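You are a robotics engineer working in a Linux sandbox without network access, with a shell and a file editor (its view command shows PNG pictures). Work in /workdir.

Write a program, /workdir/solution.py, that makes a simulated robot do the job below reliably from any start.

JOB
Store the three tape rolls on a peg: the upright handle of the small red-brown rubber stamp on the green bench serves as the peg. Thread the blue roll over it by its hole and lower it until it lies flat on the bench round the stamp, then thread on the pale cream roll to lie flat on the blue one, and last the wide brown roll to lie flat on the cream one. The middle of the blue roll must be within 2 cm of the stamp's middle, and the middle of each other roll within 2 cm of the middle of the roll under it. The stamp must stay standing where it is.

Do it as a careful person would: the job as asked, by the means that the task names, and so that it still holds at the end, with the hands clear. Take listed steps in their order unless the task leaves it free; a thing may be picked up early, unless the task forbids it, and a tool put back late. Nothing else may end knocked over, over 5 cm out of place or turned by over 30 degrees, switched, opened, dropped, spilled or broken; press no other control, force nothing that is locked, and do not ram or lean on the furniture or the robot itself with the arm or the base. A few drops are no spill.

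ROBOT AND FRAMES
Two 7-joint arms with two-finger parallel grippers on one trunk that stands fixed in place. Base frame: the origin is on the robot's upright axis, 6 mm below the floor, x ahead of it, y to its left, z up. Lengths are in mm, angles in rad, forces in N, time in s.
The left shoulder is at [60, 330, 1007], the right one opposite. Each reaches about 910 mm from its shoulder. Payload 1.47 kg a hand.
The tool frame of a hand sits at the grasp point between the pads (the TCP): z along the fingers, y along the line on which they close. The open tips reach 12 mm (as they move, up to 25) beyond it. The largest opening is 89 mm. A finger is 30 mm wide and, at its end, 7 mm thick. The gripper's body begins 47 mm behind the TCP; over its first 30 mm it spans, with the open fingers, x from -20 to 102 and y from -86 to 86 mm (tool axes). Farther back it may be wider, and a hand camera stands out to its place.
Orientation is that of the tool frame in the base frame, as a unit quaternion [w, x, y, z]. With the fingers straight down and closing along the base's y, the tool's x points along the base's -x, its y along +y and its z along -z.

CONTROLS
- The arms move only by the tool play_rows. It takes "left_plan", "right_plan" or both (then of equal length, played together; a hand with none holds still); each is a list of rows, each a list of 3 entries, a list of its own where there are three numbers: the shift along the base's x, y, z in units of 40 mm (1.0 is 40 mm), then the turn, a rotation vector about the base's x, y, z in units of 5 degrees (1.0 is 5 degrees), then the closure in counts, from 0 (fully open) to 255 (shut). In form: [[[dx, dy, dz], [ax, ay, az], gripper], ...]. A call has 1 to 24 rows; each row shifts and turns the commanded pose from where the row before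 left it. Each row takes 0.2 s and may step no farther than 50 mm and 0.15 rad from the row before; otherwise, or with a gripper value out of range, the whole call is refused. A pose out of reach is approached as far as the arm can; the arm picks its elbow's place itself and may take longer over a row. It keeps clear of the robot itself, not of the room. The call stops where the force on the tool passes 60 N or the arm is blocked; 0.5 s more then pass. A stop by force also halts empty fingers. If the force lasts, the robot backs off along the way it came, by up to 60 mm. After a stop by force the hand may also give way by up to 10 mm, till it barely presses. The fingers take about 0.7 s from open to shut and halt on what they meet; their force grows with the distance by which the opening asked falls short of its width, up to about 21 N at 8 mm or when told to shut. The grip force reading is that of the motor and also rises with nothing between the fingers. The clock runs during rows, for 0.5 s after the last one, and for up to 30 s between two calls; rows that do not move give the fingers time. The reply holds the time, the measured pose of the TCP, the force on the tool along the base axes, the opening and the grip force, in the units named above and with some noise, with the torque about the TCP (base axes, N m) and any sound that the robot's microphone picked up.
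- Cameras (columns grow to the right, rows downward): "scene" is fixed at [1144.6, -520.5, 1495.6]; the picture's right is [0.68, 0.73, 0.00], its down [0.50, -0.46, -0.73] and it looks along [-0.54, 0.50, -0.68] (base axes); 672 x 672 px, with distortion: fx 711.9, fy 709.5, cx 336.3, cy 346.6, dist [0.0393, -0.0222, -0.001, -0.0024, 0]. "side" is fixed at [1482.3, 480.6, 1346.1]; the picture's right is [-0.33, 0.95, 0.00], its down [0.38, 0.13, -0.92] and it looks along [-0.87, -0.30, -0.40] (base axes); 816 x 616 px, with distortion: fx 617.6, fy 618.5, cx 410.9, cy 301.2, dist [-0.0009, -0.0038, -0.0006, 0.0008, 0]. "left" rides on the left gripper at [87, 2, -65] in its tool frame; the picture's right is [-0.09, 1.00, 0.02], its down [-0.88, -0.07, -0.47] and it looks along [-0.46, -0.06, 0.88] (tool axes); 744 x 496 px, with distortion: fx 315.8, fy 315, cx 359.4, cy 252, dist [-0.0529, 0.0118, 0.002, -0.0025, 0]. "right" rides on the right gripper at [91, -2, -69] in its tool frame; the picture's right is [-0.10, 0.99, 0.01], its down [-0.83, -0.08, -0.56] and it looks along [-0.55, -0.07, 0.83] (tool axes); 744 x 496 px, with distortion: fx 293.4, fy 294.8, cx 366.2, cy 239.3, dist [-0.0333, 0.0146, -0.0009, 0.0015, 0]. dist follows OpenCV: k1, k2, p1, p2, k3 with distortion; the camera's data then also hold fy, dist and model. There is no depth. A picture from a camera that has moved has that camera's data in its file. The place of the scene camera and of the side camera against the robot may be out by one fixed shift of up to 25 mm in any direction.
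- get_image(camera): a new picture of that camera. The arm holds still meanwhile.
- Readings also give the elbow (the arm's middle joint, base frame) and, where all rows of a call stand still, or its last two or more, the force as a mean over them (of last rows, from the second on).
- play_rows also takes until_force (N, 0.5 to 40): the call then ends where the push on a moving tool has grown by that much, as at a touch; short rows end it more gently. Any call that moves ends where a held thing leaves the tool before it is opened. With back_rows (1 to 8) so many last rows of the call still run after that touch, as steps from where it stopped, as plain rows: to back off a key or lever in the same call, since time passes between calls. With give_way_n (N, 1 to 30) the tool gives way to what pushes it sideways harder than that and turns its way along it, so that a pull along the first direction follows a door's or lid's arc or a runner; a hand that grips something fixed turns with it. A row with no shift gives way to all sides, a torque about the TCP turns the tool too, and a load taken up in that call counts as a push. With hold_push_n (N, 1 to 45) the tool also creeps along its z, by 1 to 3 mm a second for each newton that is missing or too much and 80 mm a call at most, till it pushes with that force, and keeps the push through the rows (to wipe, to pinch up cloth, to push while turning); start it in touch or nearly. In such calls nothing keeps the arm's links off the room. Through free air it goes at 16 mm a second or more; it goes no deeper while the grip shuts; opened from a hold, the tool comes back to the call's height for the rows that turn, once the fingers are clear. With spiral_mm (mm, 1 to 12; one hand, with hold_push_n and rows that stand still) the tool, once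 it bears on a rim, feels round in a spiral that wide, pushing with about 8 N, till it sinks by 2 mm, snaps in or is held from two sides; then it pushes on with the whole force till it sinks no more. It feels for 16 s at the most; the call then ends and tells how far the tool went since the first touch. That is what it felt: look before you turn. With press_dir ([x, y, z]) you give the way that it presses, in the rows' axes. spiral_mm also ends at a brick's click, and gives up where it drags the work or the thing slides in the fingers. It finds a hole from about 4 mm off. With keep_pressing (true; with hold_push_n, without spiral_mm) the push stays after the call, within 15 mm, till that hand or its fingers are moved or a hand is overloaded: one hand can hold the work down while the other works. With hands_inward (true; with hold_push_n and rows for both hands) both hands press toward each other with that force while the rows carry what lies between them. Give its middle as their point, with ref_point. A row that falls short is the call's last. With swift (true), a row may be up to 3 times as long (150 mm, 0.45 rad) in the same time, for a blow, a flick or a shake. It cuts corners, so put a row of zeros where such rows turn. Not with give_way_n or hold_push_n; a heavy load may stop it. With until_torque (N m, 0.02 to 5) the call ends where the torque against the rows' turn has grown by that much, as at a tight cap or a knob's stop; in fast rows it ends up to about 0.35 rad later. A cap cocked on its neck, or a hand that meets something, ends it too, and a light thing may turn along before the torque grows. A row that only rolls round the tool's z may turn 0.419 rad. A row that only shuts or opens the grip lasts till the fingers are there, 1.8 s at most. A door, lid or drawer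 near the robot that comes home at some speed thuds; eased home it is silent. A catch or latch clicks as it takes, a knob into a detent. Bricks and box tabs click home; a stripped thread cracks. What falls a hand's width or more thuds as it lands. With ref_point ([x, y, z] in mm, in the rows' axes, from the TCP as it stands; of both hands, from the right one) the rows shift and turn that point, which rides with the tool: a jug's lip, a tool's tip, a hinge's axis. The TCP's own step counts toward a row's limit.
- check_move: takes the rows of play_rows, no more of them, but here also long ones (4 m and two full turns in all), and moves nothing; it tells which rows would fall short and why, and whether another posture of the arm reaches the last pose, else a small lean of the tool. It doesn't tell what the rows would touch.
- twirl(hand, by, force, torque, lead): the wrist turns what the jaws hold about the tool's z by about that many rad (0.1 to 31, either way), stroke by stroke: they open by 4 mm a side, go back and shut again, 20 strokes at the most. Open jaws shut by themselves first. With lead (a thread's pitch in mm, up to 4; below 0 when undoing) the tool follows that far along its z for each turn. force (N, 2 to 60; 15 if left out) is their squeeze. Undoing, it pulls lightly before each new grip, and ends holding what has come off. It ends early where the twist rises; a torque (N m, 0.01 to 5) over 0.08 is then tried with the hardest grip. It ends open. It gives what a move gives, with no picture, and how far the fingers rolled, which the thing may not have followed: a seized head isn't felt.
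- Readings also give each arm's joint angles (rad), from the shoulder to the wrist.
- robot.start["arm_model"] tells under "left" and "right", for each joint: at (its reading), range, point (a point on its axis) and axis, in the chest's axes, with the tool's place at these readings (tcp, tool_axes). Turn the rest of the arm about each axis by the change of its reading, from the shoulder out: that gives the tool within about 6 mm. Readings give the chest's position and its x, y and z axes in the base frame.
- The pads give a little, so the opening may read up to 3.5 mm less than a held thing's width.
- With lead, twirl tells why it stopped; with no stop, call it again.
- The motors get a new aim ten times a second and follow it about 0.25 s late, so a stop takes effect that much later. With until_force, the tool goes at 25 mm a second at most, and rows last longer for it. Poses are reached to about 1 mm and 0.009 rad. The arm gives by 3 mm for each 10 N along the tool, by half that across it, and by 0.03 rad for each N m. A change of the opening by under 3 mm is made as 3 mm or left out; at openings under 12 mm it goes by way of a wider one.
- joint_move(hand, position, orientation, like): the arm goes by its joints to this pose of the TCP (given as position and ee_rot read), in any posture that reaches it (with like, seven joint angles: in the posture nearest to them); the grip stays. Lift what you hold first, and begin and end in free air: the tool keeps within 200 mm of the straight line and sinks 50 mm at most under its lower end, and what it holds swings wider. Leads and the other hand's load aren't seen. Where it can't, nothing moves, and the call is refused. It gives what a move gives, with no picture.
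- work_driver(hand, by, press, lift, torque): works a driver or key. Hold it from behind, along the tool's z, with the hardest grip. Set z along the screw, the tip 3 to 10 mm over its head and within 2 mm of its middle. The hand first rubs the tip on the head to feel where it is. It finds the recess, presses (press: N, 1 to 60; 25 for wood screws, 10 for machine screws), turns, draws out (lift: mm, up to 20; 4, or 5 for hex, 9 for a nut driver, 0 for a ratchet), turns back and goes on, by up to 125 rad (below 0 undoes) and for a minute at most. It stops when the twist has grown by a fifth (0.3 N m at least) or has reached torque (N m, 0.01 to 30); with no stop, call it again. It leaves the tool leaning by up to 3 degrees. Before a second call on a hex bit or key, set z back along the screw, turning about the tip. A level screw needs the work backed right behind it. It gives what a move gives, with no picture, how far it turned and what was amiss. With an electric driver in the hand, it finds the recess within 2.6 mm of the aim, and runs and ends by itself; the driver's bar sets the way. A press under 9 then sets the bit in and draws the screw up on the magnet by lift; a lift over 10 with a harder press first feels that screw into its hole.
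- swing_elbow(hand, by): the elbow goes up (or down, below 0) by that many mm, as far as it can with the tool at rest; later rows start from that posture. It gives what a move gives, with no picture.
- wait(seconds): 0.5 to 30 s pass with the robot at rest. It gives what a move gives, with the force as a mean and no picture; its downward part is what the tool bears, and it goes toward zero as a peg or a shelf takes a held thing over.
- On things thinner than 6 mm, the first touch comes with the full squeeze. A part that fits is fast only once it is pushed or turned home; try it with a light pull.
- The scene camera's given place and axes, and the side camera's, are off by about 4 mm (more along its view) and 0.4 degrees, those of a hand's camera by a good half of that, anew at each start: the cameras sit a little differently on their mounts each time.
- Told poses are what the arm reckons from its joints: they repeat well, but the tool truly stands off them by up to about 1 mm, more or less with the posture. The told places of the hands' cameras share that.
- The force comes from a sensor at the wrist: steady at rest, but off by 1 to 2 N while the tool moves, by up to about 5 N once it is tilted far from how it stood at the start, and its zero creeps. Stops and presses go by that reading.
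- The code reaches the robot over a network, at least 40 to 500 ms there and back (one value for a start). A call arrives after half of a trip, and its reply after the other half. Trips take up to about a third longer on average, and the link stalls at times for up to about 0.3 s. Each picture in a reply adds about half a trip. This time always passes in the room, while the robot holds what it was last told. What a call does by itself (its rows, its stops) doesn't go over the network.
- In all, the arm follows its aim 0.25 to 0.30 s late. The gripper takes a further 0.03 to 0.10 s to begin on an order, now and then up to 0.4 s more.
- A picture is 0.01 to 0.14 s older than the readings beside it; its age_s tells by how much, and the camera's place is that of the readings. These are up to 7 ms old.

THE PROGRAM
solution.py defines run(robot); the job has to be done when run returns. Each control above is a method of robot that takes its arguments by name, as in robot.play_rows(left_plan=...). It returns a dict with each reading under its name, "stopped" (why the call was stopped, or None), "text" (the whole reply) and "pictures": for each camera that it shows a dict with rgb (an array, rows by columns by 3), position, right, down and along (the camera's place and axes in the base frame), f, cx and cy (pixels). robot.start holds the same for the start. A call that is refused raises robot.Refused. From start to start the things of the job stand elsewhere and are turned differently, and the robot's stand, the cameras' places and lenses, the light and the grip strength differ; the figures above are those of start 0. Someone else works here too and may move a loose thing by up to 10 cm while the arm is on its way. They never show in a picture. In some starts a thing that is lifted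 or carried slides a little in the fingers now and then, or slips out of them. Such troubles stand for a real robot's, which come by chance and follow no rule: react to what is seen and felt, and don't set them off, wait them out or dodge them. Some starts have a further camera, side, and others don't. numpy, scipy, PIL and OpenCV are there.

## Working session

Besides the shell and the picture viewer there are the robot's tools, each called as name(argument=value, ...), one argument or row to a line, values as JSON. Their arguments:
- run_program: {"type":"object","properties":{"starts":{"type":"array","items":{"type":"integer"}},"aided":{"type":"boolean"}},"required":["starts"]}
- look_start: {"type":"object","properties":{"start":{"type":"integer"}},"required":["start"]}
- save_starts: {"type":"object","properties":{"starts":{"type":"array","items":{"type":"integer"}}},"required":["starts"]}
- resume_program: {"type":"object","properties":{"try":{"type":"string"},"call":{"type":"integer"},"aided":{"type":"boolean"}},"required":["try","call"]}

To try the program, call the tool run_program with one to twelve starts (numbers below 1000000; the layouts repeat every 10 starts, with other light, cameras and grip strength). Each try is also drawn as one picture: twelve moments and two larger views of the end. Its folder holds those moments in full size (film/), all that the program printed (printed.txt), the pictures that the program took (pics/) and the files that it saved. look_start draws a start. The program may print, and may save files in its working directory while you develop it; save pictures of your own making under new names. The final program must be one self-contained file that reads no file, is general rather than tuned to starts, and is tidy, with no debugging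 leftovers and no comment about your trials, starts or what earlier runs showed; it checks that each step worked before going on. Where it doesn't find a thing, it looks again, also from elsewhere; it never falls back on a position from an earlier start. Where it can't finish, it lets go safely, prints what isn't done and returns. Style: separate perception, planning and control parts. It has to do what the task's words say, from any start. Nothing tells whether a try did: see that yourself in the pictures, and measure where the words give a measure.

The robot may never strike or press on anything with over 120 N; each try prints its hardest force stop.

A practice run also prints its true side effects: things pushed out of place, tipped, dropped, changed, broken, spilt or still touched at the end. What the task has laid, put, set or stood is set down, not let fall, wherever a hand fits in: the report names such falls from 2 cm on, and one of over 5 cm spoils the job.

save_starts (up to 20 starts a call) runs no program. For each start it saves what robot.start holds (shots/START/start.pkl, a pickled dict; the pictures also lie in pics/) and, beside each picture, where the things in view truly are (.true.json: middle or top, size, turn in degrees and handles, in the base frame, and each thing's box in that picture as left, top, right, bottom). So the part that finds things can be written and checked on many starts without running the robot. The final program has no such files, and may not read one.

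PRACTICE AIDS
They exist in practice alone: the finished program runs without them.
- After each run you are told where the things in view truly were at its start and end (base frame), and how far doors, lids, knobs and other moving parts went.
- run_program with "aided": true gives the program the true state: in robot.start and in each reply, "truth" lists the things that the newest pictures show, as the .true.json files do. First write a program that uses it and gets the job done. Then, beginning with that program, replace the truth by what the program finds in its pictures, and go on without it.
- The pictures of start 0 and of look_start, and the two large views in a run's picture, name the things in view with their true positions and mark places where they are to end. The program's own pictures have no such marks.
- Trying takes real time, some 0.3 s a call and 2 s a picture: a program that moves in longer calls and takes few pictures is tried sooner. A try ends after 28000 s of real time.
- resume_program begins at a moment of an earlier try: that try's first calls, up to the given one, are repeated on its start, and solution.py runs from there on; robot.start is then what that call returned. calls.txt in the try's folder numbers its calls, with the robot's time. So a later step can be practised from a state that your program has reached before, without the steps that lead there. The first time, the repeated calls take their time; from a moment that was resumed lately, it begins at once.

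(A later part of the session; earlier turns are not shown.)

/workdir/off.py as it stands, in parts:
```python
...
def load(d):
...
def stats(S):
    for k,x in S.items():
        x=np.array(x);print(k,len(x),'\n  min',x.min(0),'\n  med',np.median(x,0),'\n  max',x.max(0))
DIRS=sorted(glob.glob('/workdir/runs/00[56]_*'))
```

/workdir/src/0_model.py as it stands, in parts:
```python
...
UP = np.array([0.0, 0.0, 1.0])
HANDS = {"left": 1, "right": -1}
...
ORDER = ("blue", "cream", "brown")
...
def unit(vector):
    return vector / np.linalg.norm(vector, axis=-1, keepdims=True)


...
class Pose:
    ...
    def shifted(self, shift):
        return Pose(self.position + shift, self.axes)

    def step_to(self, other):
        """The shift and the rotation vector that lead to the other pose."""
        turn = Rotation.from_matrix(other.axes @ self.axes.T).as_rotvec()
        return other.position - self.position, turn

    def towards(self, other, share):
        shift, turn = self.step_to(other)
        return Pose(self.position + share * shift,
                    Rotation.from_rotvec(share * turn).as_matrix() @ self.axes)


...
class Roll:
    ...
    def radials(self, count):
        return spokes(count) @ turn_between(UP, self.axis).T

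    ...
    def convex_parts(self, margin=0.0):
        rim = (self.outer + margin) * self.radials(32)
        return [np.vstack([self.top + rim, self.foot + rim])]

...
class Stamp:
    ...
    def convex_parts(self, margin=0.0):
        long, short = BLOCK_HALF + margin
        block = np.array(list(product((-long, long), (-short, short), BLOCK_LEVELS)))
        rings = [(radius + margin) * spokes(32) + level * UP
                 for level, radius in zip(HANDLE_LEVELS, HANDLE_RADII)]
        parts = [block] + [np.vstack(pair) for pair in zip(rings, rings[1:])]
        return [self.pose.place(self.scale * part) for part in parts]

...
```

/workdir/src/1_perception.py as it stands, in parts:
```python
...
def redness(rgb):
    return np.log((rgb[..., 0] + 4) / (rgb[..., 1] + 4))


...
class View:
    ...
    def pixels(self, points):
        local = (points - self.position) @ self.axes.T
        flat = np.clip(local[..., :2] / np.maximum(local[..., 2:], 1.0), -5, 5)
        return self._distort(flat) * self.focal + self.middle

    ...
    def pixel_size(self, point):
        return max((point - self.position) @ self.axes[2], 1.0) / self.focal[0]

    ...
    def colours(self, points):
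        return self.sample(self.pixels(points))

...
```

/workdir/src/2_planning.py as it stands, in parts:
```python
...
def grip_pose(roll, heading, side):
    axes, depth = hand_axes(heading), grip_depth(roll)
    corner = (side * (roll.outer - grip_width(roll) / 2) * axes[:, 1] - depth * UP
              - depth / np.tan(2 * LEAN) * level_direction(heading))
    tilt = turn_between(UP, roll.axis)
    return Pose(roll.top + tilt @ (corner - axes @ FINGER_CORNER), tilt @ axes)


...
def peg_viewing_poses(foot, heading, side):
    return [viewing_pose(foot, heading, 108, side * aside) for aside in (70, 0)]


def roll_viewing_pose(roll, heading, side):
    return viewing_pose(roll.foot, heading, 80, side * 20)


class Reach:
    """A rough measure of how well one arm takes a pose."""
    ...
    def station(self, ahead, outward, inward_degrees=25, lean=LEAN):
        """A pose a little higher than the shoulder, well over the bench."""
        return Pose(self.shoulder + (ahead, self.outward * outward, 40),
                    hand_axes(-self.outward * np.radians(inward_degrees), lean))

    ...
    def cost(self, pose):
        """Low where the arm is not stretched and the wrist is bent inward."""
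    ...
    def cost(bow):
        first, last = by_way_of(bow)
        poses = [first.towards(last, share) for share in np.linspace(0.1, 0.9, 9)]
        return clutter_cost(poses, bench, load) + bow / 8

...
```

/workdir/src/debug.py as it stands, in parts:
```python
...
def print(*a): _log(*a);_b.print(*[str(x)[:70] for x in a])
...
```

```bash
cd /workdir && head -18 runs/009_start11/out.txt | cut -c1-250; echo; grep -v TRUE runs/009_start12/out.txt | cut -c1-220; cat > t3.py <<'E'
from off import *
for r,n in (('009_start11',24),('009_start12',22)):
  L=pickle.load(open(f'runs/{r}/log.pkl','rb'))
  for i,e in enumerate(L[:n]): print(i,e['tag'],e['hand'],e['pos'].round(),np.round(e['q'],2))
E
python3 t3.py
```

```text
survey 4 [] stamp[707.3  34.6 764.4] yaw90.2 s1.02 blue[585.8 137.2 789.7] r37.0/56.7 tilt0.0 cream[ 717.4 -183.5  788.7] r37.4/50.5 tilt0.0 brown[632.7 384.9 812.7] r37.3/52.0 tilt0.0 
   TRUE blue[585.0, 138.0, 780.0]t0 cream[718.0, -182.0, 780.0]t0 brown[631.0, 385.0, 792.0]t0 stamp[707.0, 35.0, 807.0]t0y91.0
choose_plan True right -1 90 90 28.0 [707.3  34.6 764.4]
inspect_peg stamp[707.9  33.7 768.4] yaw90.1 s1.01 [707.9  33.7 768.4]
inspect_roll blue[586.  136.6 791.7] r37.9/56.5 tilt0.0
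pick 57.6 [540.4 131.6 801.6] 21.1 [-0.  -0.  -1.5]
check_hold blue[709.7  33.6 887.5] r37.9/56.5 tilt0.6 21.1
lower 65.2 False [ 0.3  0.2 33.2]
check_hold blue[707.8  33.9 827. ] r37.9/56.5 tilt0.4 21.1
lower 70.8 True [-0.1 -0.3 -0.7]
survey 8 ['blue'] stamp[708.1  33.9 768.3] yaw90.1 s1.01 blue[708.   33.5 792.9] r37.9/56.5 tilt0.1 cream[ 717.7 -183.6  792.6] r37.4/50.5 tilt0.0 brown[632.5 385.1 816.6] r37.3/52.0 tilt0.0 
   TRUE blue[706.0, 35.0, 780.0]t0 cream[718.0, -182.0, 780.0]t0 brown[631.0, 385.0, 792.0]t0 stamp[707.0, 35.0, 807.0]t0y91.0
choose_plan True left 1 -70 -80 28.0 [708.   33.5 792.9]
inspect_peg stamp[706.5  34.4 769.5] yaw90.1 s1.01 [706.5  34.  794. ]
Setback: the left hand fell short of its pose
survey 11 ['blue'] stamp[707.3  34.2 769.6] yaw90.1 s1.01 blue[707.2  33.8 794.2] r37.9/56.5 tilt0.1 cream[ 717.9 -182.5  794. ] r37.3/50.8 tilt0.0 brown[632.5 384.8 818. ] r37.3/52.1 tilt0.0 
   TRUE blue[706.0, 35.0, 780.0]t0 cream[718.0, -182.0, 780.0]t0 brown[631.0, 385.0, 792.0]t0 stamp[707.0, 35.0, 807.0]t0y91.0
choose_plan True left 1 -70 -80 28.0 [707.2  33.8 794.2]

survey 4 [] stamp[ 755.4 -101.   757.1] yaw89.5 s1.03 blue[816.6  20.  782.5] r36.7/56.7 tilt0.0 cream[ 699.2 -273.7  781.4] r37.2/50.5 tilt0.0 brown[721.2 206.2 805.8] r36.9/52.4 tilt0.0 
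choose_plan True right -1 50 86 28.0 [ 755.4 -101.   757.1]
inspect_peg stamp[754.6 -99.2 756.4] yaw88.6 s1.02 [754.6 -99.2 756.4]
inspect_roll blue[817.   18.3 781.3] r37.7/56.3 tilt0.0
pick 61.4 [779.6  42.7 794.4] 20.9 [ 0.   0.  -4.5]
check_hold blue[754.3 -99.1 870.5] r37.7/56.3 tilt3.2@12 19.2
lower 69.7 False [ 1.1  0.4 31.7]
check_hold blue[756.6 -98.2 810.4] r37.7/56.3 tilt2.1 16.1
lower 75.6 True [-0.  -0.1  1.2]
survey 8 ['blue'] stamp[752.6 -97.6 759.3] yaw88.6 s1.02 blue[752.5 -97.7 785.7] r37.7/56.3 tilt0.2 cream[ 699.4 -273.7  783.6] r37.3/50.5 tilt0.0 brown[720.8 206.3 807.9] r36.8/52.3 tilt0.0 
choose_plan True right -1 60 70 28.0 [752.5 -97.7 785.7]
inspect_peg stamp[753.5 -99.9 755.6] yaw88.6 s1.02 [ 753.4 -100.   782. ]
inspect_roll cream[ 700.  -274.3  780.6] r37.6/50.0 tilt0.0
pick 111.6 [ 661.4 -258.6  794.9] 15.6 [ 0.   0.  -4.5]
Setback: the right hand fell short of its pose
Setback: the right hand fell short of its pose
lower 128.7 False [ -12.7 -236.    -5.5]
lower 132.1 True [ -12.3 -235.9  -25.6]
survey 11 ['blue'] stamp[753.2 -98.  758.7] yaw88.6 s1.02 blue[753.1 -98.1 785.1] r37.7/56.3 tilt0.2 cream[ 738.7 -335.6  782.9] r37.1/50.4 tilt0.0 brown[721.  206.4 807.3] r36.9/52.3 tilt0.0 
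choose_plan True right -1 30 60 28.0 [753.1 -98.1 785.1]
inspect_peg stamp[753.9 -99.2 753.7] yaw88.6 s1.02 [753.8 -99.3 780.1]
inspect_roll cream[ 740.2 -335.9  780.3] r37.6/50.1 tilt0.0
pick 170.8 [ 714.6 -301.7  795.2] 15.6 [-0.   0.  -4.5]
Setback: the right hand fell short of its pose
Setback: the right hand fell short of its pose
lower 186.6 False [ -43.3 -280.7   -3.2]
lower 189.4 True [ -42.9 -281.2  -20.1]
survey 15 ['blue'] stamp[752.9 -97.9 759. ] yaw88.6 s1.02 blue[752.8 -98.  785.3] r37.7/56.3 tilt0.2 cream[ 709.8 -380.7  783.2] r37.2/50.4 tilt0.0 brown[720.9 206.3 807.5] r36.9/52.3 tilt0.0 
choose_plan True right -1 30 60 28.0 [752.8 -98.  785.3]
inspect_peg stamp[753.5 -99.5 754.6] yaw88.6 s1.02 [753.4 -99.6 781. ]
inspect_roll cream[ 710.7 -381.   779.3] r37.8/50.4 tilt0.0
pick 229.0 [ 685.4 -347.4  793.8] 16.1 [-0.   0.  -4.5]
Setback: the right hand fell short of its pose
Setback: the right hand fell short of its pose
Setback: stopped in row 16 (right hand): the held thing left the tool; the commanded pose is now the measured one
survey 18 ['blue'] stamp[753.1 -98.  758.7] yaw88.6 s1.02 blue[753.  -98.1 785.1] r37.7/56.3 tilt0.2 cream[ 694.6 -337.9  783.2] r36.9/51.0 tilt0.0 brown[720.9 206.4 807.2] r36.8/52.3 tilt0.0 
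choose_plan True right -1 50 70 28.0 [753.  -98.1 785.1]
inspect_peg stamp[753.8 -99.4 754.5] yaw88.6 s1.02 [753.7 -99.5 780.9]
inspect_roll cream[ 695.8 -339.7  779.4] r37.8/50.3 tilt0.0
pick 273.8 [ 660.4 -316.6  793.4] 16.3 [-0.   0.  -4.5]
Setback: the right hand fell short of its pose
lower 288.9 False [ -58.8 -235.2   -4.1]
lower 292.0 True [ -58.5 -235.1  -21.8]
survey 22 ['blue'] stamp[753.  -98.3 758.5] yaw88.6 s1.02 blue[752.9 -98.4 784.9] r37.7/56.3 tilt0.2 cream[ 694.2 -335.1  782.7] r37.2/50.4 tilt0.0 brown[721.  206.2 807.1] r36.9/52.4 tilt0.0 
choose_plan True right -1 50 70 28.0 [752.9 -98.4 784.9]
inspect_peg stamp[753.6 -99.4 754.2] yaw88.6 s1.02 [753.5 -99.5 780.6]
inspect_roll cream[ 695.4 -335.6  779.3] r37.8/50.4 tilt0.0
pick 331.1 [ 659.5 -312.8  793.5] 16.1 [ 0.  -0.  -4.5]
Setback: the right hand fell short of its pose
Setback: stopped in row 6 (right hand): the held thing left the tool; the commanded pose is now the measured one
survey 25 ['blue'] stamp[753.6 -99.1 757.7] yaw88.6 s1.02 blue[753.5 -99.2 784.1] r37.7/56.3 tilt0.2 cream[ 635.4 -311.3  782.2] r37.1/51.0 tilt0.0 brown[721.5 206.1 806.5] r37.0/52.5 tilt0.0 
choose_plan True right -1 60 70 28.0 [753.5 -99.2 784.1]
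inspect_peg stamp[753.8 -99.2 754.1] yaw88.6 s1.02 [753.7 -99.3 780.5]
inspect_roll cream[ 636.1 -310.1  780.6] r37.5/50.0 tilt0.0
pick 373.1 [ 597.3 -293.6  794.2] 15.6 [-0.  -0.  -4.5]
Setback: stopped in row 5 (right hand): the held thing left the tool; the commanded pose is now the measured one
survey 28 ['blue'] stamp[753.8 -99.4 757.4] yaw88.6 s1.02 blue[753.7 -99.5 783.8] r37.7/56.3 tilt0.2 cream[ 639.4 -293.2  781.7] r37.3/50.4 tilt0.0 brown[721.3 206.2 806.1] r36.9/52.4 tilt0.0 
choose_plan True right -1 60 70 28.0 [753.7 -99.5 783.8]
inspect_peg stamp[753.5 -99.6 755.2] yaw88.6 s1.02 [753.4 -99.7 781.6]
inspect_roll cream[ 640.6 -293.5  779.5] r37.7/50.3 tilt0.0
pick 407.8 [ 601.3 -277.4  794.1] 16.3 [-0.  -0.  -4.5]
Setback: the right hand fell short of its pose
Not done: the right hand fell short of its pose. Not on the peg: cream, brown.
The hand could not be drawn clear: the right hand fell short of its pose
0 survey left [ 500.  220. 1048.] [ 0.57 -0.58 -0.36  2.72  0.02  0.11 -0.28]
1 survey left [ 500.  381. 1047.] [ 0.59 -0.77 -0.82  2.65 -0.02  0.34 -0.69]
2 survey right [ 500. -220. 1047.] [ 0.26 -0.54  0.03  2.68  0.74  0.18 -0.82]
3 survey right [ 500. -381. 1047.] [ 0.22 -0.59 -0.43  2.62  0.67  0.43 -1.19]
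4 inspect_peg right [638. -74. 914.] [ 0.57  0.59 -0.53  1.64  1.26  1.26 -2.07]
5 inspect_peg right [708. -73. 914.] [ 0.45  0.84 -0.51  1.26  1.3   1.37 -1.95]
6 inspect_roll right [565.  56. 915.] [ 0.84  0.48 -0.47  1.81  1.35  0.99 -1.98]
7 inspect_roll right [542. 132. 846.] [ 0.91  0.64 -0.37  1.74  1.52  0.86 -2.05]
8 inspect_roll right [540. 132. 846.] [ 0.9   0.64 -0.36  1.74  1.5   0.84 -2.03]
9 check_hold right [663.  28. 896.] [ 0.64  0.76 -0.45  1.42  1.34  1.16 -1.94]
10 check_hold right [662.  28. 836.] [ 0.6   0.85 -0.4   1.42  1.4   1.11 -2.05]
11 survey right [ 499. -220. 1046.] [ 0.31 -0.54 -0.02  2.69  0.71  0.16 -0.81]
12 survey right [ 500. -380. 1047.] [ 0.25 -0.6  -0.45  2.62  0.62  0.42 -1.15]
13 survey left [ 500.  219. 1046.] [ 0.57 -0.58 -0.36  2.73  0.04  0.11 -0.29]
14 survey left [ 500.  380. 1047.] [ 0.59 -0.76 -0.81  2.65 -0.01  0.34 -0.69]
15 inspect_peg left [619. 128. 918.] [ 2.17 -0.9  -1.84  2.   -0.04  0.55 -1.31]
16 inspect_peg left [690. 141. 919.] [ 2.36 -1.01 -1.95  1.66 -0.08  0.71 -1.31]
17 inspect_roll left [ 672. -116.  919.] [ 3.03 -0.94 -2.24  1.53 -0.11  0.29 -0.82]
18 survey left [ 500.  220. 1047.] [ 1.45 -1.3  -1.05  2.59 -1.53  0.87  0.74]
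19 survey left [ 500.  381. 1046.] [ 1.15 -1.57 -1.1   2.54 -1.32  0.96  0.19]
20 survey right [ 500. -220. 1047.] [ 0.3  -0.54 -0.01  2.68  0.67  0.17 -0.76]
21 survey right [ 500. -381. 1047.] [ 0.28 -0.61 -0.48  2.63  0.61  0.4  -1.15]
22 inspect_peg left [620. 128. 920.] [ 2.12 -1.68 -1.44  1.9  -1.15  0.99 -0.65]
23 inspect_peg left [688. 141. 919.] [ 2.28 -1.67 -1.41  1.6  -1.09  1.06 -0.78]
0 survey left [ 500.  220. 1047.] [ 0.27 -0.54  0.02  2.68  0.74  0.18 -0.82]
1 survey left [ 500.  381. 1046.] [ 0.21 -0.58 -0.41  2.62  0.69  0.44 -1.2 ]
2 survey right [ 500. -220. 1047.] [ 0.55 -0.57 -0.33  2.72  0.11  0.12 -0.35]
3 survey right [ 500. -380. 1047.] [ 0.57 -0.75 -0.79  2.66  0.02  0.33 -0.71]
4 inspect_peg right [ 677. -203.  906.] [ 2.25 -1.06 -1.93  1.62 -0.11  0.9  -1.45]
5 inspect_peg right [ 747. -209.  907.] [ 2.5  -1.2  -2.    1.15 -0.15  1.1  -1.45]
6 inspect_roll right [749. -28. 908.] [ 2.88 -0.86 -2.36  1.63 -0.09  0.11 -0.68]
7 inspect_roll right [780.  42. 834.] [ 3.06 -1.23 -2.35  1.24 -0.64  0.16 -0.29]
8 inspect_roll right [779.  43. 836.] [ 3.05 -1.23 -2.32  1.23 -0.72  0.19 -0.23]
9 check_hold right [ 708. -100.  888.] [ 2.45 -1.37 -1.75  1.45 -0.59  0.86 -1.09]
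10 check_hold right [ 708. -100.  828.] [ 2.44 -1.47 -1.81  1.49 -0.65  0.75 -1.18]
11 survey right [ 501. -220. 1047.] [ 0.83 -0.65 -0.72  2.68 -0.72  0.16  0.28]
12 survey right [ 500. -379. 1048.] [ 0.83 -1.   -1.05  2.61 -0.72  0.44 -0.18]
13 survey left [ 500.  220. 1046.] [ 0.27 -0.54  0.03  2.68  0.73  0.18 -0.81]
14 survey left [ 500.  380. 1048.] [ 0.22 -0.59 -0.43  2.61  0.66  0.43 -1.18]
15 inspect_peg right [ 650. -175.  909.] [ 2.05 -1.24 -1.72  1.95 -0.68  0.58 -0.83]
16 inspect_peg right [ 715. -200.  910.] [ 2.19 -1.3  -1.74  1.66 -0.64  0.71 -0.93]
17 inspect_roll right [ 643. -333.  909.] [ 1.71 -1.27 -1.68  2.01 -0.68  0.65 -0.9 ]
18 inspect_roll right [ 661. -257.  833.] [ 1.95 -1.28 -1.88  2.   -0.78  0.41 -0.81]
19 survey right [ 499. -220. 1047.] [ 1.51 -1.39 -1.04  2.59 -1.58  0.97  0.74]
20 survey right [ 500. -380. 1047.] [ 1.2  -1.64 -1.08  2.53 -1.37  1.05  0.21]
21 survey left [ 500.  220. 1047.] [ 0.28 -0.54  0.01  2.68  0.71  0.17 -0.79]
```

```bash
cd /workdir && cat > kin.py <<'E'
from off import *
class Kin:
    def __init__(s,start,hand):
        m=start['arm_model'][hand];s.at=np.array(m['at']);s.range=np.array(m['range'])
        C=np.array(start['chest axes']);o=np.array(start['chest position'])
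        s.points=np.array(m['point'])@C+o;s.axes=unit(np.array(m['axis']))@C;s.tool=Pose(np.array(m['tcp'])@C+o,(np.array(m['tool_axes'])@C).T)
    def fk(s,q):
        R=np.eye(3);t=np.zeros(3);P=[];A=[]
        for p,a,d in zip(s.points,s.axes,q-s.at):
            P.append(R@p+t);A.append(R@a);r=cv2.Rodrigues(a*d)[0];t=t+R@(p-r@p);R=R@r
        tool=Pose(R@s.tool.position+t,R@s.tool.axes);P=np.array(P);A=np.array(A)
        return tool,np.hstack([np.cross(A,tool.position-P)/300,A]).T,P
    def follow(s,q,goal,n=20):
        st=s.fk(q)[0]
        for k in list(range(1,n+1))+[n]*5:
            g=st.towards(goal,k/n);t,J,_=s.fk(q);a,b=t.step_to(g);e=np.append(a/300,b)
            q=np.clip(q+J.T@np.linalg.solve(J@J.T+1e-3*np.eye(6),e),*s.range.T)
        return q,np.linalg.norm(e)
S=pickle.load(open('shots/11/start.pkl','rb'));K={h:Kin(S,h) for h in HANDS}
if __name__=='__main__':
  for r in ('009_start11','009_start12'):
    L=pickle.load(open(f'runs/{r}/log.pkl','rb'))[:19]
    for h in HANDS:
        E=[e for e in L if e['hand']==h]
        for a,b in zip(E,E[1:]):
            q,e=K[h].follow(np.array(a['q']),Pose(b['pos'],b['axes']));print(h,b['tag'],np.round(b['q'],2),q-b['q'],round(e,3))
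E
python3 kin.py
```

```text
left survey [ 0.59 -0.77 -0.82  2.65 -0.02  0.34 -0.69] [ 0.   -0.   -0.   -0.   -0.01  0.    0.  ] 0.0
left survey [ 0.57 -0.58 -0.36  2.73  0.04  0.11 -0.29] [ 0.   -0.   -0.01 -0.   -0.01 -0.    0.  ] 0.0
left survey [ 0.59 -0.76 -0.81  2.65 -0.01  0.34 -0.69] [ 0.   -0.   -0.   -0.   -0.01  0.    0.  ] 0.0
left inspect_peg [ 2.17 -0.9  -1.84  2.   -0.04  0.55 -1.31] [ 0.    0.   -0.   -0.    0.01 -0.   -0.  ] 0.0
left inspect_peg [ 2.36 -1.01 -1.95  1.66 -0.08  0.71 -1.31] [ 0.    0.   -0.01 -0.    0.01  0.   -0.01] 0.0
left inspect_roll [ 3.03 -0.94 -2.24  1.53 -0.11  0.29 -0.82] [ 0.01  0.01 -0.01  0.    0.02 -0.   -0.01] 0.0
left survey [ 1.45 -1.3  -1.05  2.59 -1.53  0.87  0.74] [-0.84  0.71  0.64  0.14  1.46 -0.77 -0.95] 0.0
right survey [ 0.22 -0.59 -0.43  2.62  0.67  0.43 -1.19] [-0.01  0.    0.01 -0.    0.01  0.   -0.01] 0.0
right inspect_peg [ 0.57  0.59 -0.53  1.64  1.26  1.26 -2.07] [ 0.07  0.03 -0.1  -0.    0.05  0.04 -0.01] 0.0
right inspect_peg [ 0.45  0.84 -0.51  1.26  1.3   1.37 -1.95] [-0.01 -0.01  0.01  0.   -0.01 -0.01  0.  ] 0.0
right inspect_roll [ 0.84  0.48 -0.47  1.81  1.35  0.99 -1.98] [ 0.01  0.   -0.01  0.    0.    0.   -0.  ] 0.0
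right inspect_roll [ 0.91  0.64 -0.37  1.74  1.52  0.86 -2.05] [-0.  0.  0. -0. -0. -0.  0.] 0.0
right inspect_roll [ 0.9   0.64 -0.36  1.74  1.5   0.84 -2.03] [ 0.01  0.   -0.02 -0.    0.01  0.01  0.  ] 0.0
right check_hold [ 0.64  0.76 -0.45  1.42  1.34  1.16 -1.94] [ 0.  0. -0.  0.  0. -0. -0.] 0.0
right check_hold [ 0.6   0.85 -0.4   1.42  1.4   1.11 -2.05] [ 0.01  0.01 -0.02 -0.    0.01  0.01 -0.  ] 0.0
right survey [ 0.31 -0.54 -0.02  2.69  0.71  0.16 -0.81] [-0.02  0.    0.02 -0.    0.03  0.   -0.02] 0.0
right survey [ 0.25 -0.6  -0.45  2.62  0.62  0.42 -1.15] [-0.01  0.    0.01 -0.    0.01  0.   -0.01] 0.0
left survey [ 0.21 -0.58 -0.41  2.62  0.69  0.44 -1.2 ] [ 0.01 -0.   -0.01 -0.   -0.01 -0.    0.  ] 0.0
left survey [ 0.27 -0.54  0.03  2.68  0.73  0.18 -0.81] [-0.01  0.    0.01 -0.    0.01  0.   -0.01] 0.0
left survey [ 0.22 -0.59 -0.43  2.61  0.66  0.43 -1.18] [-0.01  0.    0.01 -0.    0.01  0.   -0.01] 0.0
right survey [ 0.57 -0.75 -0.79  2.66  0.02  0.33 -0.71] [-0.01  0.01  0.02  0.    0.04 -0.   -0.03] 0.0
right inspect_peg [ 2.25 -1.06 -1.93  1.62 -0.11  0.9  -1.45] [ 0.    0.01 -0.01  0.    0.01 -0.   -0.01] 0.0
right inspect_peg [ 2.5  -1.2  -2.    1.15 -0.15  1.1  -1.45] [ 0.01  0.01 -0.01 -0.    0.02  0.   -0.01] 0.0
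right inspect_roll [ 2.88 -0.86 -2.36  1.63 -0.09  0.11 -0.68] [ 0.  0. -0.  0.  0. -0.  0.] 0.0
right inspect_roll [ 3.06 -1.23 -2.35  1.24 -0.64  0.16 -0.29] [-0.01  0.09 -0.13  0.06  0.43 -0.06 -0.29] 0.248
right inspect_roll [ 3.05 -1.23 -2.32  1.23 -0.72  0.19 -0.23] [ 0.01  0.02 -0.03  0.01  0.06 -0.01 -0.03] 0.022
right check_hold [ 2.45 -1.37 -1.75  1.45 -0.59  0.86 -1.09] [ 0.    0.01 -0.    0.    0.01 -0.   -0.  ] 0.0
right check_hold [ 2.44 -1.47 -1.81  1.49 -0.65  0.75 -1.18] [-0.  0. -0.  0.  0. -0. -0.] 0.0
right survey [ 0.83 -0.65 -0.72  2.68 -0.72  0.16  0.28] [-0.01  0.    0.01 -0.    0.   -0.   -0.  ] 0.0
right survey [ 0.83 -1.   -1.05  2.61 -0.72  0.44 -0.18] [-0.  0.  0.  0. -0. -0.  0.] 0.0
right inspect_peg [ 2.05 -1.24 -1.72  1.95 -0.68  0.58 -0.83] [ 0. -0.  0. -0. -0.  0.  0.] 0.0
right inspect_peg [ 2.19 -1.3  -1.74  1.66 -0.64  0.71 -0.93] [-0. -0. -0. -0. -0. -0.  0.] 0.0
right inspect_roll [ 1.71 -1.27 -1.68  2.01 -0.68  0.65 -0.9 ] [ 0.    0.01 -0.    0.    0.02 -0.01 -0.01] 0.0
right inspect_roll [ 1.95 -1.28 -1.88  2.   -0.78  0.41 -0.81] [-0.   -0.01  0.   -0.   -0.01  0.    0.01] 0.0
```

```bash
cd /workdir && cat > t4.py <<'E'
from kin import *
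k=K['right'];R=Reach(S,'right')
q0=np.array([0.64,0.76,-0.45,1.42,1.34,1.16,-1.94])
for A,O,H in [(440,50,25),(440,50,60),(480,50,45),(480,50,60),(500,50,60),(500,50,75),(500,-110,60),(520,60,60),(480,100,60),(460,60,75),(460,-110,75)]:
    q,e=k.follow(q0,R.station(A,O,H));t,J,P=k.fk(q);print(A,O,H,q,round(np.linalg.svd(J)[1][-1],2),P[3].round(),P[4].round())
print(R.span,R.hand_length,R.wrist_offset)
import glob
for f in sorted(glob.glob('shots/?/start.pkl')):
    s=pickle.load(open(f,'rb'));print(s['left_joint angles'],s['left_position'],s['right_joint angles'],s['right_position'])
E
python3 t4.py
```

```text
440 50 25 [ 0.23 -0.59 -0.44  2.62  0.66  0.43 -1.18] 0.3 [ -56. -380. 1277.] [ 282. -404. 1183.]
440 50 60 [ 0.42 -0.32 -0.82  2.25  0.72  1.1  -1.77] 0.31 [  21. -389. 1296.] [ 346. -498. 1217.]
480 50 45 [ 0.46 -0.34 -0.76  2.31  0.78  0.8  -1.58] 0.32 [  21. -389. 1296.] [ 353. -460. 1206.]
480 50 60 [ 0.46 -0.14 -0.87  2.12  0.85  1.16 -1.83] 0.27 [  71. -369. 1302.] [ 388. -496. 1221.]
500 50 60 [ 0.45 -0.04 -0.88  2.05  0.92  1.2  -1.86] 0.27 [  96. -357. 1301.] [ 409. -495. 1222.]
500 50 75 [ 0.32  0.19 -0.86  1.82  0.97  1.56 -2.07] 0.29 [ 158. -340. 1288.] [ 452. -523. 1233.]
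500 -110 60 [ 0.69 -0.22 -0.67  2.24  0.9   0.79 -1.61] 0.33 [  63. -369. 1302.] [ 400. -344. 1208.]
520 60 60 [ 0.41  0.07 -0.88  1.96  0.99  1.28 -1.89] 0.28 [ 126. -345. 1297.] [ 431. -504. 1224.]
480 100 60 [ 0.37 -0.   -0.94  2.01  0.9   1.33 -1.94] 0.25 [ 103. -359. 1300.] [ 393. -543. 1226.]
460 60 75 [ 0.36  0.05 -0.9   1.95  0.87  1.52 -2.07] 0.27 [ 118. -352. 1298.] [ 413. -533. 1233.]
460 -110 75 [ 0.64 -0.22 -0.69  2.21  0.84  1.07 -1.78] 0.33 [  61. -371. 1302.] [ 402. -374. 1217.]
648.8025891337066 246.8 76.12108774840259
[1.258, -0.452, -0.744, 2.166, -0.307, 1.332, -2.499] [420.0, 192.7, 1030.9] [1.571, -0.628, -0.976, 2.023, -0.51, 1.513, -2.41] [443.0, -225.5, 1062.7]
[1.623, -0.501, -0.995, 2.1, -0.426, 1.353, -2.353] [432.8, 164.3, 1025.3] [1.058, -0.452, -0.386, 2.025, -0.168, 1.539, -2.429] [363.2, -147.9, 1110.8]
[0.841, -0.272, -0.176, 1.888, -0.047, 1.52, -2.468] [379.7, 97.3, 1116.6] [1.126, -0.546, -0.637, 2.145, -0.316, 1.456, -2.541] [402.2, -228.9, 1066.3]
[0.888, -0.513, -0.283, 2.046, -0.136, 1.593, -2.503] [349.1, 177.0, 1124.5] [1.058, -0.604, -0.4, 2.086, -0.223, 1.623, -2.431] [340.7, -193.3, 1121.7]
[1.272, -0.389, -0.742, 2.112, -0.265, 1.332, -2.506] [427.2, 176.2, 1037.4] [1.148, -0.367, -0.641, 2.086, -0.22, 1.36, -2.555] [426.1, -179.7, 1050.6]
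[0.77, -0.38, -0.161, 2.035, -0.059, 1.482, -2.513] [368.5, 133.7, 1098.6] [1.484, -0.763, -0.991, 2.178, -0.621, 1.47, -2.421] [435.4, -269.2, 1019.4]
[0.878, -0.342, -0.229, 1.963, -0.077, 1.511, -2.475] [372.7, 119.8, 1110.1] [1.11, -0.621, -0.628, 2.171, -0.351, 1.501, -2.539] [390.7, -248.0, 1071.6]
[0.833, -0.185, -0.332, 1.96, -0.061, 1.358, -2.621] [442.1, 137.3, 1060.1] [1.438, -0.792, -1.038, 2.136, -0.663, 1.499, -2.519] [450.9, -317.5, 1021.4]
[0.548, -0.049, 0.007, 1.927, 0.002, 1.262, -2.587] [454.4, 85.4, 1025.5] [1.124, -0.51, -0.433, 2.005, -0.206, 1.604, -2.409] [355.4, -164.1, 1126.5]
[0.768, -0.372, -0.155, 1.993, -0.058, 1.513, -2.515] [369.1, 131.8, 1110.6] [1.103, -0.644, -0.63, 2.196, -0.361, 1.496, -2.538] [387.3, -253.2, 1066.7]
```

```bash
cd /workdir && cat > t4.py <<'E'
from kin import *
k=K['right'];R=Reach(S,'right')
def track(q,poses):
    m=9;sv=9;emax=0;ely=-999;elz=9999
    for g in poses:
        st=k.fk(q)[0];n=int(max(np.linalg.norm(st.step_to(g)[0]),300*np.linalg.norm(st.step_to(g)[1]))/15)+1
        for i in list(range(1,n+1))+[n]*2:
            t,J,P=k.fk(q);a,b=t.step_to(st.towards(g,i/n));e=np.append(a/300,b)
            q=np.clip(q+J.T@np.linalg.solve(J@J.T+1e-3*np.eye(6),e),*k.range.T)
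            m=min(m,np.min(abs(k.range.T-q)));ely=max(ely,P[3,1]);elz=min(elz,P[3,2])
        sv=min(sv,np.linalg.svd(J)[1][-1]);emax=max(emax,np.linalg.norm(e))
    return q,m,sv,emax,ely,elz
if __name__=='__main__':
  rng=np.random.default_rng(0);cases=[]
  while len(cases)<120:
    r=Roll('blue',np.array([rng.uniform(540,850),rng.uniform(-420,400),785]),37.5,56);g=Roll('blue',np.array([rng.uniform(590,800),rng.uniform(-200,200),785]),37.5,56)
    side=rng.choice([-1,1]);h1,h2=rng.uniform(-2,2.1,2);p=grip_pose(r,h1,side);pl=grip_pose(g,h2,side)
    if R.cost(p)<4 and R.cost(pl)<4:
        cases.append([*peg_viewing_poses(g.foot,h2,side),roll_viewing_pose(r,h1,side),p,p.shifted(92*UP),pl.shifted(92*UP),pl,pl.shifted(110*UP)])
  for A,O,H,q0 in [(440,50,25,[0.22,-0.59,-0.43,2.62,0.67,0.43,-1.19]),(440,50,25,[0,-0.59,-0.23,2.62,0.9,0.5,-1.4]),(460,50,40,[0.2,-0.45,-0.5,2.4,0.9,0.7,-1.55]),(480,50,45,[0.3,-0.34,-0.6,2.3,0.85,0.8,-1.6]),(480,50,45,[0.0,-0.34,-0.3,2.3,0.95,0.85,-1.65]),(500,50,60,[0.45,-0.04,-0.88,2.05,0.92,1.2,-1.86])]:
    q,_=k.follow(np.array(q0),R.station(A,O,H));out=[]
    for c in cases:
        q2,*r=track(q,c+[R.station(A,-110,H),R.station(A,O,H)]);out.append([*r,abs(q2-q).max()])
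    out=np.array(out);print(A,O,H,q,'\n',np.percentile(out,[0,5,50,95,100],axis=0))
E
time python3 t4.py
```

```text
440 50 25 [ 0.22 -0.59 -0.43  2.62  0.67  0.43 -1.19] 
 [[   0.      0.      0.   -255.49  822.96    0.05]
 [   0.      0.03    0.   -231.03  825.36    0.07]
 [   0.46    0.21    0.   -179.18 1101.8     0.11]
 [   0.46    0.22    2.84  -90.21 1203.46    3.48]
 [   0.46    0.22    4.59  -56.03 1222.2     4.24]]
440 50 25 [-0.02 -0.54 -0.22  2.59  0.88  0.52 -1.34] 
 [[   0.      0.01    0.   -303.45  822.94    0.06]
 [   0.      0.04    0.   -282.    823.02    0.1 ]
 [   0.48    0.2     0.   -221.25 1116.65    0.13]
 [   0.49    0.2     2.64  -95.21 1219.74    3.27]
 [   0.49    0.2     4.32  -33.1  1236.29    4.39]]
460 50 40 [ 0.19 -0.4  -0.5   2.41  0.83  0.75 -1.55] 
 [[   0.      0.      0.   -314.8   822.94    0.07]
 [   0.      0.04    0.   -267.45  823.13    0.11]
 [   0.62    0.24    0.   -208.54 1112.08    0.14]
 [   0.62    0.25    2.84  -97.01 1217.7     3.55]
 [   0.62    0.25    4.39  -34.14 1234.52    4.61]]
480 50 45 [ 0.3  -0.3  -0.63  2.3   0.84  0.84 -1.63] 
 [[   0.      0.      0.   -287.28  822.96    0.07]
 [   0.      0.04    0.   -261.12  823.45    0.11]
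 [   0.71    0.24    0.   -201.81 1109.59    0.15]
 [   0.72    0.27    2.69 -106.34 1216.17    3.63]
 [   0.72    0.27    3.64  -40.02 1233.27    4.68]]
480 50 45 [-0.01 -0.25 -0.35  2.29  0.94  0.91 -1.69] 
 [[   0.      0.01    0.   -315.47  822.94    0.02]
 [   0.      0.04    0.   -292.02  822.97    0.08]
 [   0.73    0.22    0.   -230.89 1118.34    0.12]
 [   0.73    0.3     2.35 -112.74 1220.32    3.4 ]
 [   0.74    0.3     3.5   -67.61 1237.      4.74]]
500 50 60 [ 0.45 -0.04 -0.88  2.05  0.92  1.2  -1.86] 
 [[   0.      0.      0.   -308.85  822.94    0.03]
 [   0.      0.03    0.   -244.19  824.42    0.08]
 [   0.72    0.21    0.   -186.68 1104.61    0.13]
 [   0.92    0.24    2.24  -88.62 1212.55    3.93]
 [   0.92    0.25    4.22  -43.44 1230.49    4.91]]
real	0m25.542s
user	0m25.673s
sys	0m0.032s
```

```bash
cd /workdir && cat > t5.py <<'E'
from t4 import *
rng=np.random.default_rng(0)
q,_=k.follow(np.array([0.0,-0.34,-0.3,2.3,0.95,0.85,-1.65]),R.station(480,50,45))
n=0
while n<150:
    r=Roll('blue',np.array([rng.uniform(540,850),rng.uniform(-420,400),785]),37.5,56)
    side=rng.choice([-1,1]);h1=rng.uniform(-2,2.1);p=grip_pose(r,h1,side)
    if R.cost(p)<4:
        n+=1
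        q2,m,sv,e,*_=track(q,[roll_viewing_pose(r,h1,side),p])
        if e>0.01 or m<0.3 or sv<0.1: print(r.top,side,round(np.degrees(h1)),round(R.cost(p),2),q2,round(m,2),round(sv,2),round(e,2))
E
python3 t5.py
```

```text
[ 793.39 -318.56  785.  ] -1 85 3.79 [-0.13  1.15 -0.25  0.94  1.1   1.44 -2.11] 0.32 0.14 0.1
[ 793.52 -218.08  785.  ] -1 87 2.42 [ 0.01  1.1  -0.19  1.03  1.1   1.33 -2.08] 0.55 0.06 0.0
[ 714.88 -173.21  785.  ] -1 107 2.24 [ 0.04  1.02 -0.17  1.14  0.94  1.48 -2.28] 0.27 0.05 0.03
```

```bash
cd /workdir && sed -i 's/J@J.T+1e-3\*np.eye(6)/J@J.T+(1e-3+e@e)*np.eye(6)/' t4.py kin.py && cat > t5.py <<'E'
from t4 import *
rng=np.random.default_rng(0);cases=[]
while len(cases)<300:
    r=Roll('blue',np.array([rng.uniform(520,850),rng.uniform(-480,400),785]),37.5,56)
    side=rng.choice([-1,1]);h1=rng.uniform(-2,2.1);p=grip_pose(r,h1,side)
    if R.cost(p)<1.5: cases.append([roll_viewing_pose(r,h1,side),p])
for A,O,H,q0 in [(440,50,25,[0.22,-0.59,-0.43,2.62,0.67,0.43,-1.19]),(440,50,25,[0,-0.59,-0.23,2.62,0.9,0.5,-1.4]),(440,50,25,[-0.2,-0.55,-0.05,2.6,1.0,0.6,-1.45]),(440,50,25,[-0.4,-0.55,0.15,2.6,1.1,0.7,-1.5]),(460,50,25,[0,-0.59,-0.23,2.62,0.9,0.5,-1.4]),(500,50,60,[0.3,-0.04,-0.73,2.05,0.92,1.2,-1.86])]:
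    q,_=k.follow(np.array(q0),R.station(A,O,H));out=[]
    for c in cases:
        q2,*r=track(q,c);out.append([*q2,*r])
    out=np.array(out);print(A,O,H,q,'\n',np.percentile(out,[0,2,50,98,100],axis=0))
E
python3 t5.py
```

```text
440 50 25 [ 0.22 -0.59 -0.43  2.62  0.67  0.43 -1.19] 
 [[   0.     -1.35   -2.13    1.06    0.63   -0.71   -3.01    0.04    0.08    0.   -378.37 1066.79]
 [   0.12   -0.74   -1.73    1.11    1.03    0.22   -2.61    0.4     0.14    0.   -378.37 1082.47]
 [   0.59    0.84   -0.61    1.65    1.63    1.01   -2.18    0.55    0.31    0.   -228.29 1166.49]
 [   1.64    1.15   -0.31    2.51    2.1     1.57   -1.58    0.58    0.39    0.   -126.59 1251.55]
 [   2.29    1.19   -0.26    2.69    2.29    1.66   -1.35    0.59    0.4     0.03  -84.64 1264.97]]
440 50 25 [-0.02 -0.54 -0.22  2.59  0.88  0.52 -1.34] 
 [[  -0.18    0.18   -0.59    1.08    1.01    0.05   -2.65    0.38    0.11    0.   -339.6  1086.99]
 [  -0.09    0.29   -0.55    1.12    1.06    0.3    -2.58    0.46    0.19    0.   -339.6  1095.52]
 [   0.29    0.76   -0.21    1.65    1.42    0.81   -2.18    0.58    0.3     0.   -282.96 1182.97]
 [   0.68    1.09    0.11    2.46    2.08    1.39   -1.58    0.61    0.41    0.   -158.75 1275.43]
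 [   0.87    1.12    0.19    2.56    2.21    1.47   -1.27    0.61    0.42    0.   -110.08 1284.7 ]]
440 50 25 [-0.21 -0.52 -0.05  2.58  1.    0.6  -1.42] 
 [[  -0.31    0.17   -0.32    1.1     0.83    0.02   -2.69    0.36    0.11    0.   -311.52 1086.66]
 [  -0.26    0.25   -0.28    1.13    0.89    0.21   -2.6     0.46    0.16    0.   -311.52 1096.55]
 [   0.1     0.75    0.04    1.66    1.28    0.71   -2.16    0.59    0.29    0.   -309.48 1184.62]
 [   0.53    1.09    0.34    2.45    2.08    1.29   -1.54    0.62    0.41    0.   -177.76 1278.11]
 [   0.83    1.13    0.46    2.55    2.22    1.37   -1.2     0.63    0.43    0.   -115.18 1286.44]]
440 50 25 [-0.43 -0.52  0.13  2.56  1.1   0.68 -1.48] 
 [[  -0.49    0.18   -0.08    0.53    0.65   -0.6    -2.98    0.      0.      0.   -282.03 1011.7 ]
 [  -0.45    0.25   -0.04    1.14    0.72    0.11   -2.67    0.38    0.14    0.   -282.03 1094.11]
 [  -0.09    0.77    0.26    1.67    1.13    0.62   -2.12    0.61    0.27    0.   -282.03 1182.48]
 [   0.42    1.11    0.56    2.44    2.09    1.21   -1.48    0.64    0.41    0.   -193.71 1278.49]
 [   0.71    1.51    1.33    2.55    2.23    1.28   -1.13    0.64    0.43    0.05 -118.89 1286.07]]
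460 50 25 [ 0.02 -0.46 -0.23  2.53  0.91  0.5  -1.36] 
 [[  -0.19    0.18   -0.56    1.08    1.      0.05   -2.65    0.39    0.11    0.   -343.39 1087.01]
 [  -0.1     0.28   -0.52    1.12    1.04    0.3    -2.58    0.47    0.19    0.   -343.39 1095.51]
 [   0.27    0.76   -0.19    1.65    1.41    0.8    -2.18    0.63    0.3     0.   -284.91 1183.66]
 [   0.67    1.09    0.12    2.46    2.08    1.38   -1.58    0.67    0.4     0.   -159.66 1275.8 ]
 [   0.87    1.12    0.2     2.56    2.21    1.46   -1.27    0.67    0.42    0.   -109.94 1286.01]]
500 50 60 [ 0.3  -0.04 -0.73  2.05  0.92  1.21 -1.86] 
 [[  -0.09    0.19   -0.7     1.07    1.12    0.14   -2.63    0.38    0.13    0.   -353.32 1082.01]
 [   0.      0.3    -0.66    1.11    1.18    0.43   -2.58    0.44    0.19    0.   -344.91 1090.4 ]
 [   0.43    0.79   -0.4     1.65    1.54    0.9    -2.19    0.86    0.31    0.   -257.38 1179.15]
 [   0.84    1.12   -0.12    2.46    2.09    1.46   -1.58    1.08    0.39    0.   -139.41 1273.78]
 [   0.97    1.16   -0.05    2.56    2.21    1.54   -1.34    1.11    0.41    0.    -97.73 1285.54]]
```

```bash
cd /workdir && cat > t3.py <<'E'
from off import *
rows=[]
for s in (2,4,5,6,7,8,9,10,14):
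    L=[e for e in load(f'runs/009_start{s}') if e['tag']=='after'];T=L[-1]['truth'];print(s,[(n,t['tilt']) for n,t in T.items()])
    c=np.array(T['stamp']['centre']);row=[]
    for e in sorted(L,key=lambda e:-e['pos'][1]):
        v=e['view'];p=v.pixels(c);h=130/v.pixel_size(c)
        M=np.array([[2*h/190,0,p[0]-h],[0,2*h/190,p[1]-h]])
        row.append(cv2.warpAffine(cv2.imread(e['f']),M,(190,190),flags=cv2.WARP_INVERSE_MAP|cv2.INTER_LINEAR))
    rows.append(np.vstack(row))
cv2.imwrite('v/a.png',np.hstack(rows))
E
python3 t3.py
```

```text
2 [('blue', 0), ('cream', 0), ('brown', 90), ('stamp', 3)]
4 [('blue', 0), ('cream', 0), ('brown', 90), ('stamp', 23)]
5 [('blue', 52), ('cream', 0), ('brown', 0), ('stamp', 0)]
6 [('blue', 58), ('cream', 0), ('brown', 0), ('stamp', 0)]
7 [('blue', 19), ('cream', 0), ('brown', 0), ('stamp', 89)]
8 [('blue', 0), ('cream', 25), ('brown', 0), ('stamp', 2)]
9 [('blue', 56), ('cream', 0), ('brown', 0), ('stamp', 0)]
10 [('blue', 0), ('cream', 0), ('brown', 47), ('stamp', 15)]
14 [('blue', 0), ('cream', 0), ('brown', 56), ('stamp', 0)]
```

View /workdir/v/a.png

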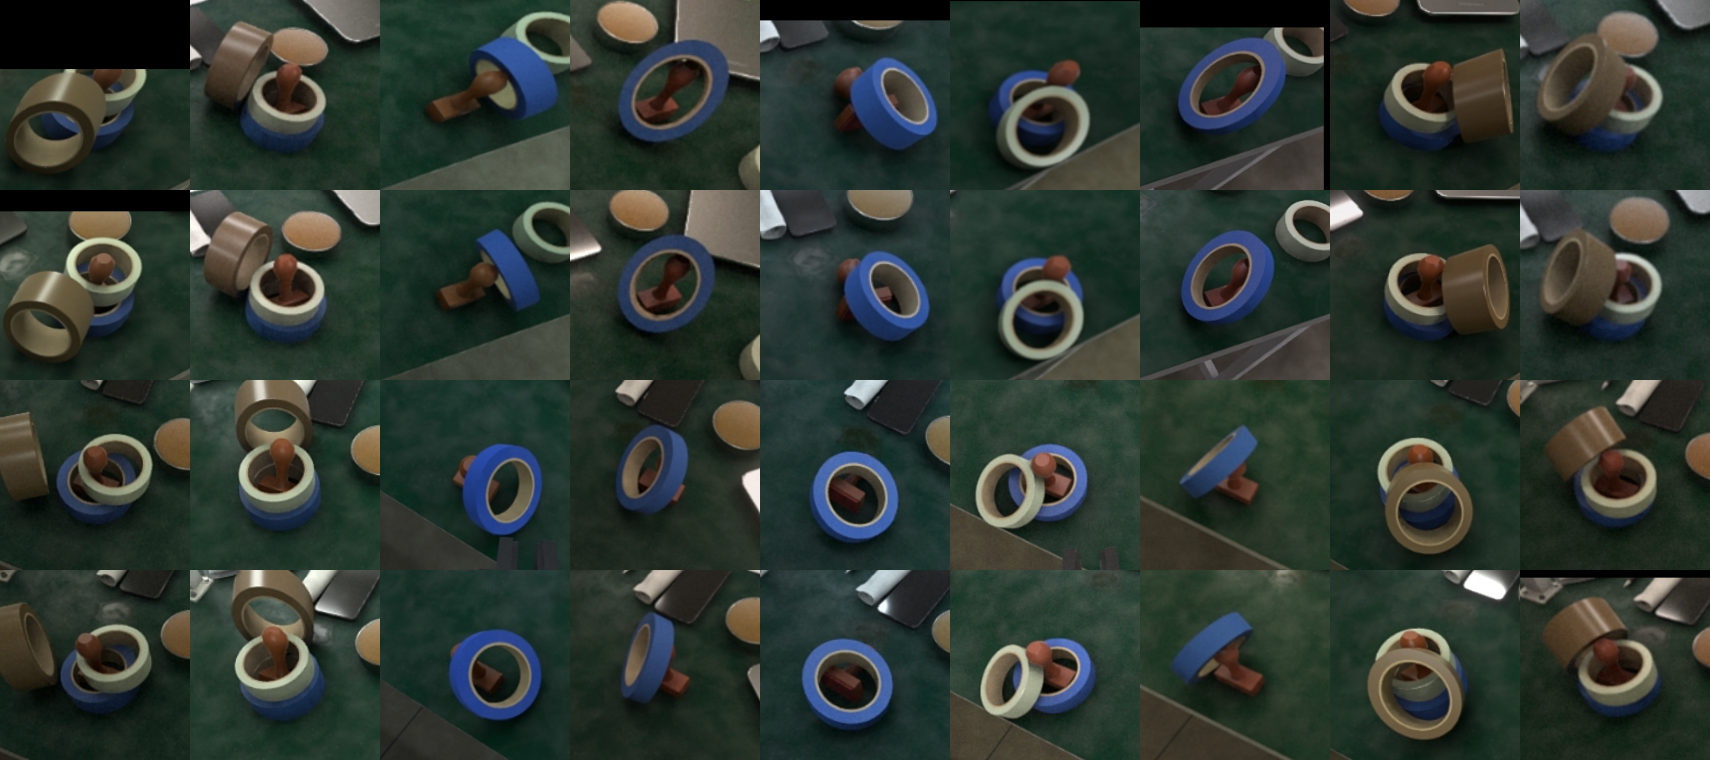

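```bash
cd /workdir && cat > t3.py <<'E'
from off import *
from collections import defaultdict
S=defaultdict(list)
def f(rgb): 
    m=np.median(rgb,axis=0);return [redness(m),np.log((m[0]+4)/(m[2]+4)),np.log((m[1]+4)/(m[2]+4)),m.max()]
for d in DIRS+sorted(glob.glob('runs/009_*')):
    for e in load(d)[:4]:
        if e['tag'] not in('lookout','survey'): continue
        v=e['view']
        for n in ORDER:
            r=e['T'].get(n)
            if r is None or v.colours(np.vstack(r.convex_parts()))[1].mean()<1: continue
            rad=r.radials(60);to=unit(v.position-r.top)
            S[n,'top'].append(f(v.colours(r.top+(.35*r.inner+.65*r.outer)*rad)[0]))
            m=rad@to>0.45
            if m.sum()>3: 
                S[n,'wall'].append(f(v.colours(r.top-r.height/2*UP+r.outer*rad[m])[0]))
                S[n,'core'].append(f(v.colours(r.top-r.height/2*UP-r.inner*rad[m])[0]))
            S['bench',''].append(f(v.colours(r.foot+85*rad)[0]))
stats(dict(sorted(S.items())))
E
python3 t3.py
```

```text
('bench', '') 173 
  min [-0.6  -0.37  0.   35.85] 
  med [-0.35 -0.18  0.19 49.07] 
  max [ 0.07  0.28  0.35 66.73]
('blue', 'core') 66 
  min [ 0.05  0.23  0.16 38.63] 
  med [ 0.13  0.38  0.25 60.27] 
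  max [  0.18   0.49   0.34 109.7 ]
('blue', 'top') 67 
  min [-0.44 -1.06 -0.62 92.34] 
  med [ -0.26  -0.73  -0.46 147.65] 
  max [ -0.1   -0.2   -0.1  201.27]
('blue', 'wall') 66 
  min [-0.61 -1.31 -0.74 38.62] 
  med [-0.52 -1.06 -0.56 60.39] 
  max [ -0.39  -0.86  -0.41 122.56]
('brown', 'core') 45 
  min [ 0.1   0.27  0.16 45.19] 
  med [ 0.14  0.4   0.27 65.72] 
  max [  0.19   0.57   0.39 107.53]
('brown', 'top') 48 
  min [ 0.08  0.22  0.13 78.79] 
  med [  0.14   0.35   0.21 108.63] 
  max [  0.19   0.48   0.34 137.  ]
('brown', 'wall') 45 
  min [ 0.14  0.47  0.29 31.76] 
  med [ 0.19  0.6   0.43 46.08] 
  max [ 0.23  0.79  0.57 71.28]
('cream', 'core') 49 
  min [ 0.05  0.18  0.13 44.47] 
  med [ 0.12  0.36  0.25 62.8 ] 
  max [ 0.16  0.47  0.33 93.94]
('cream', 'top') 58 
  min [-0.06 -0.    0.06 89.28] 
  med [ -0.02   0.09   0.12 170.79] 
  max [  0.02   0.26   0.24 226.27]
('cream', 'wall') 49 
  min [-0.12  0.01  0.11 50.49] 
  med [-0.06  0.09  0.16 72.48] 
  max [ -0.04   0.16   0.22 116.69]
```

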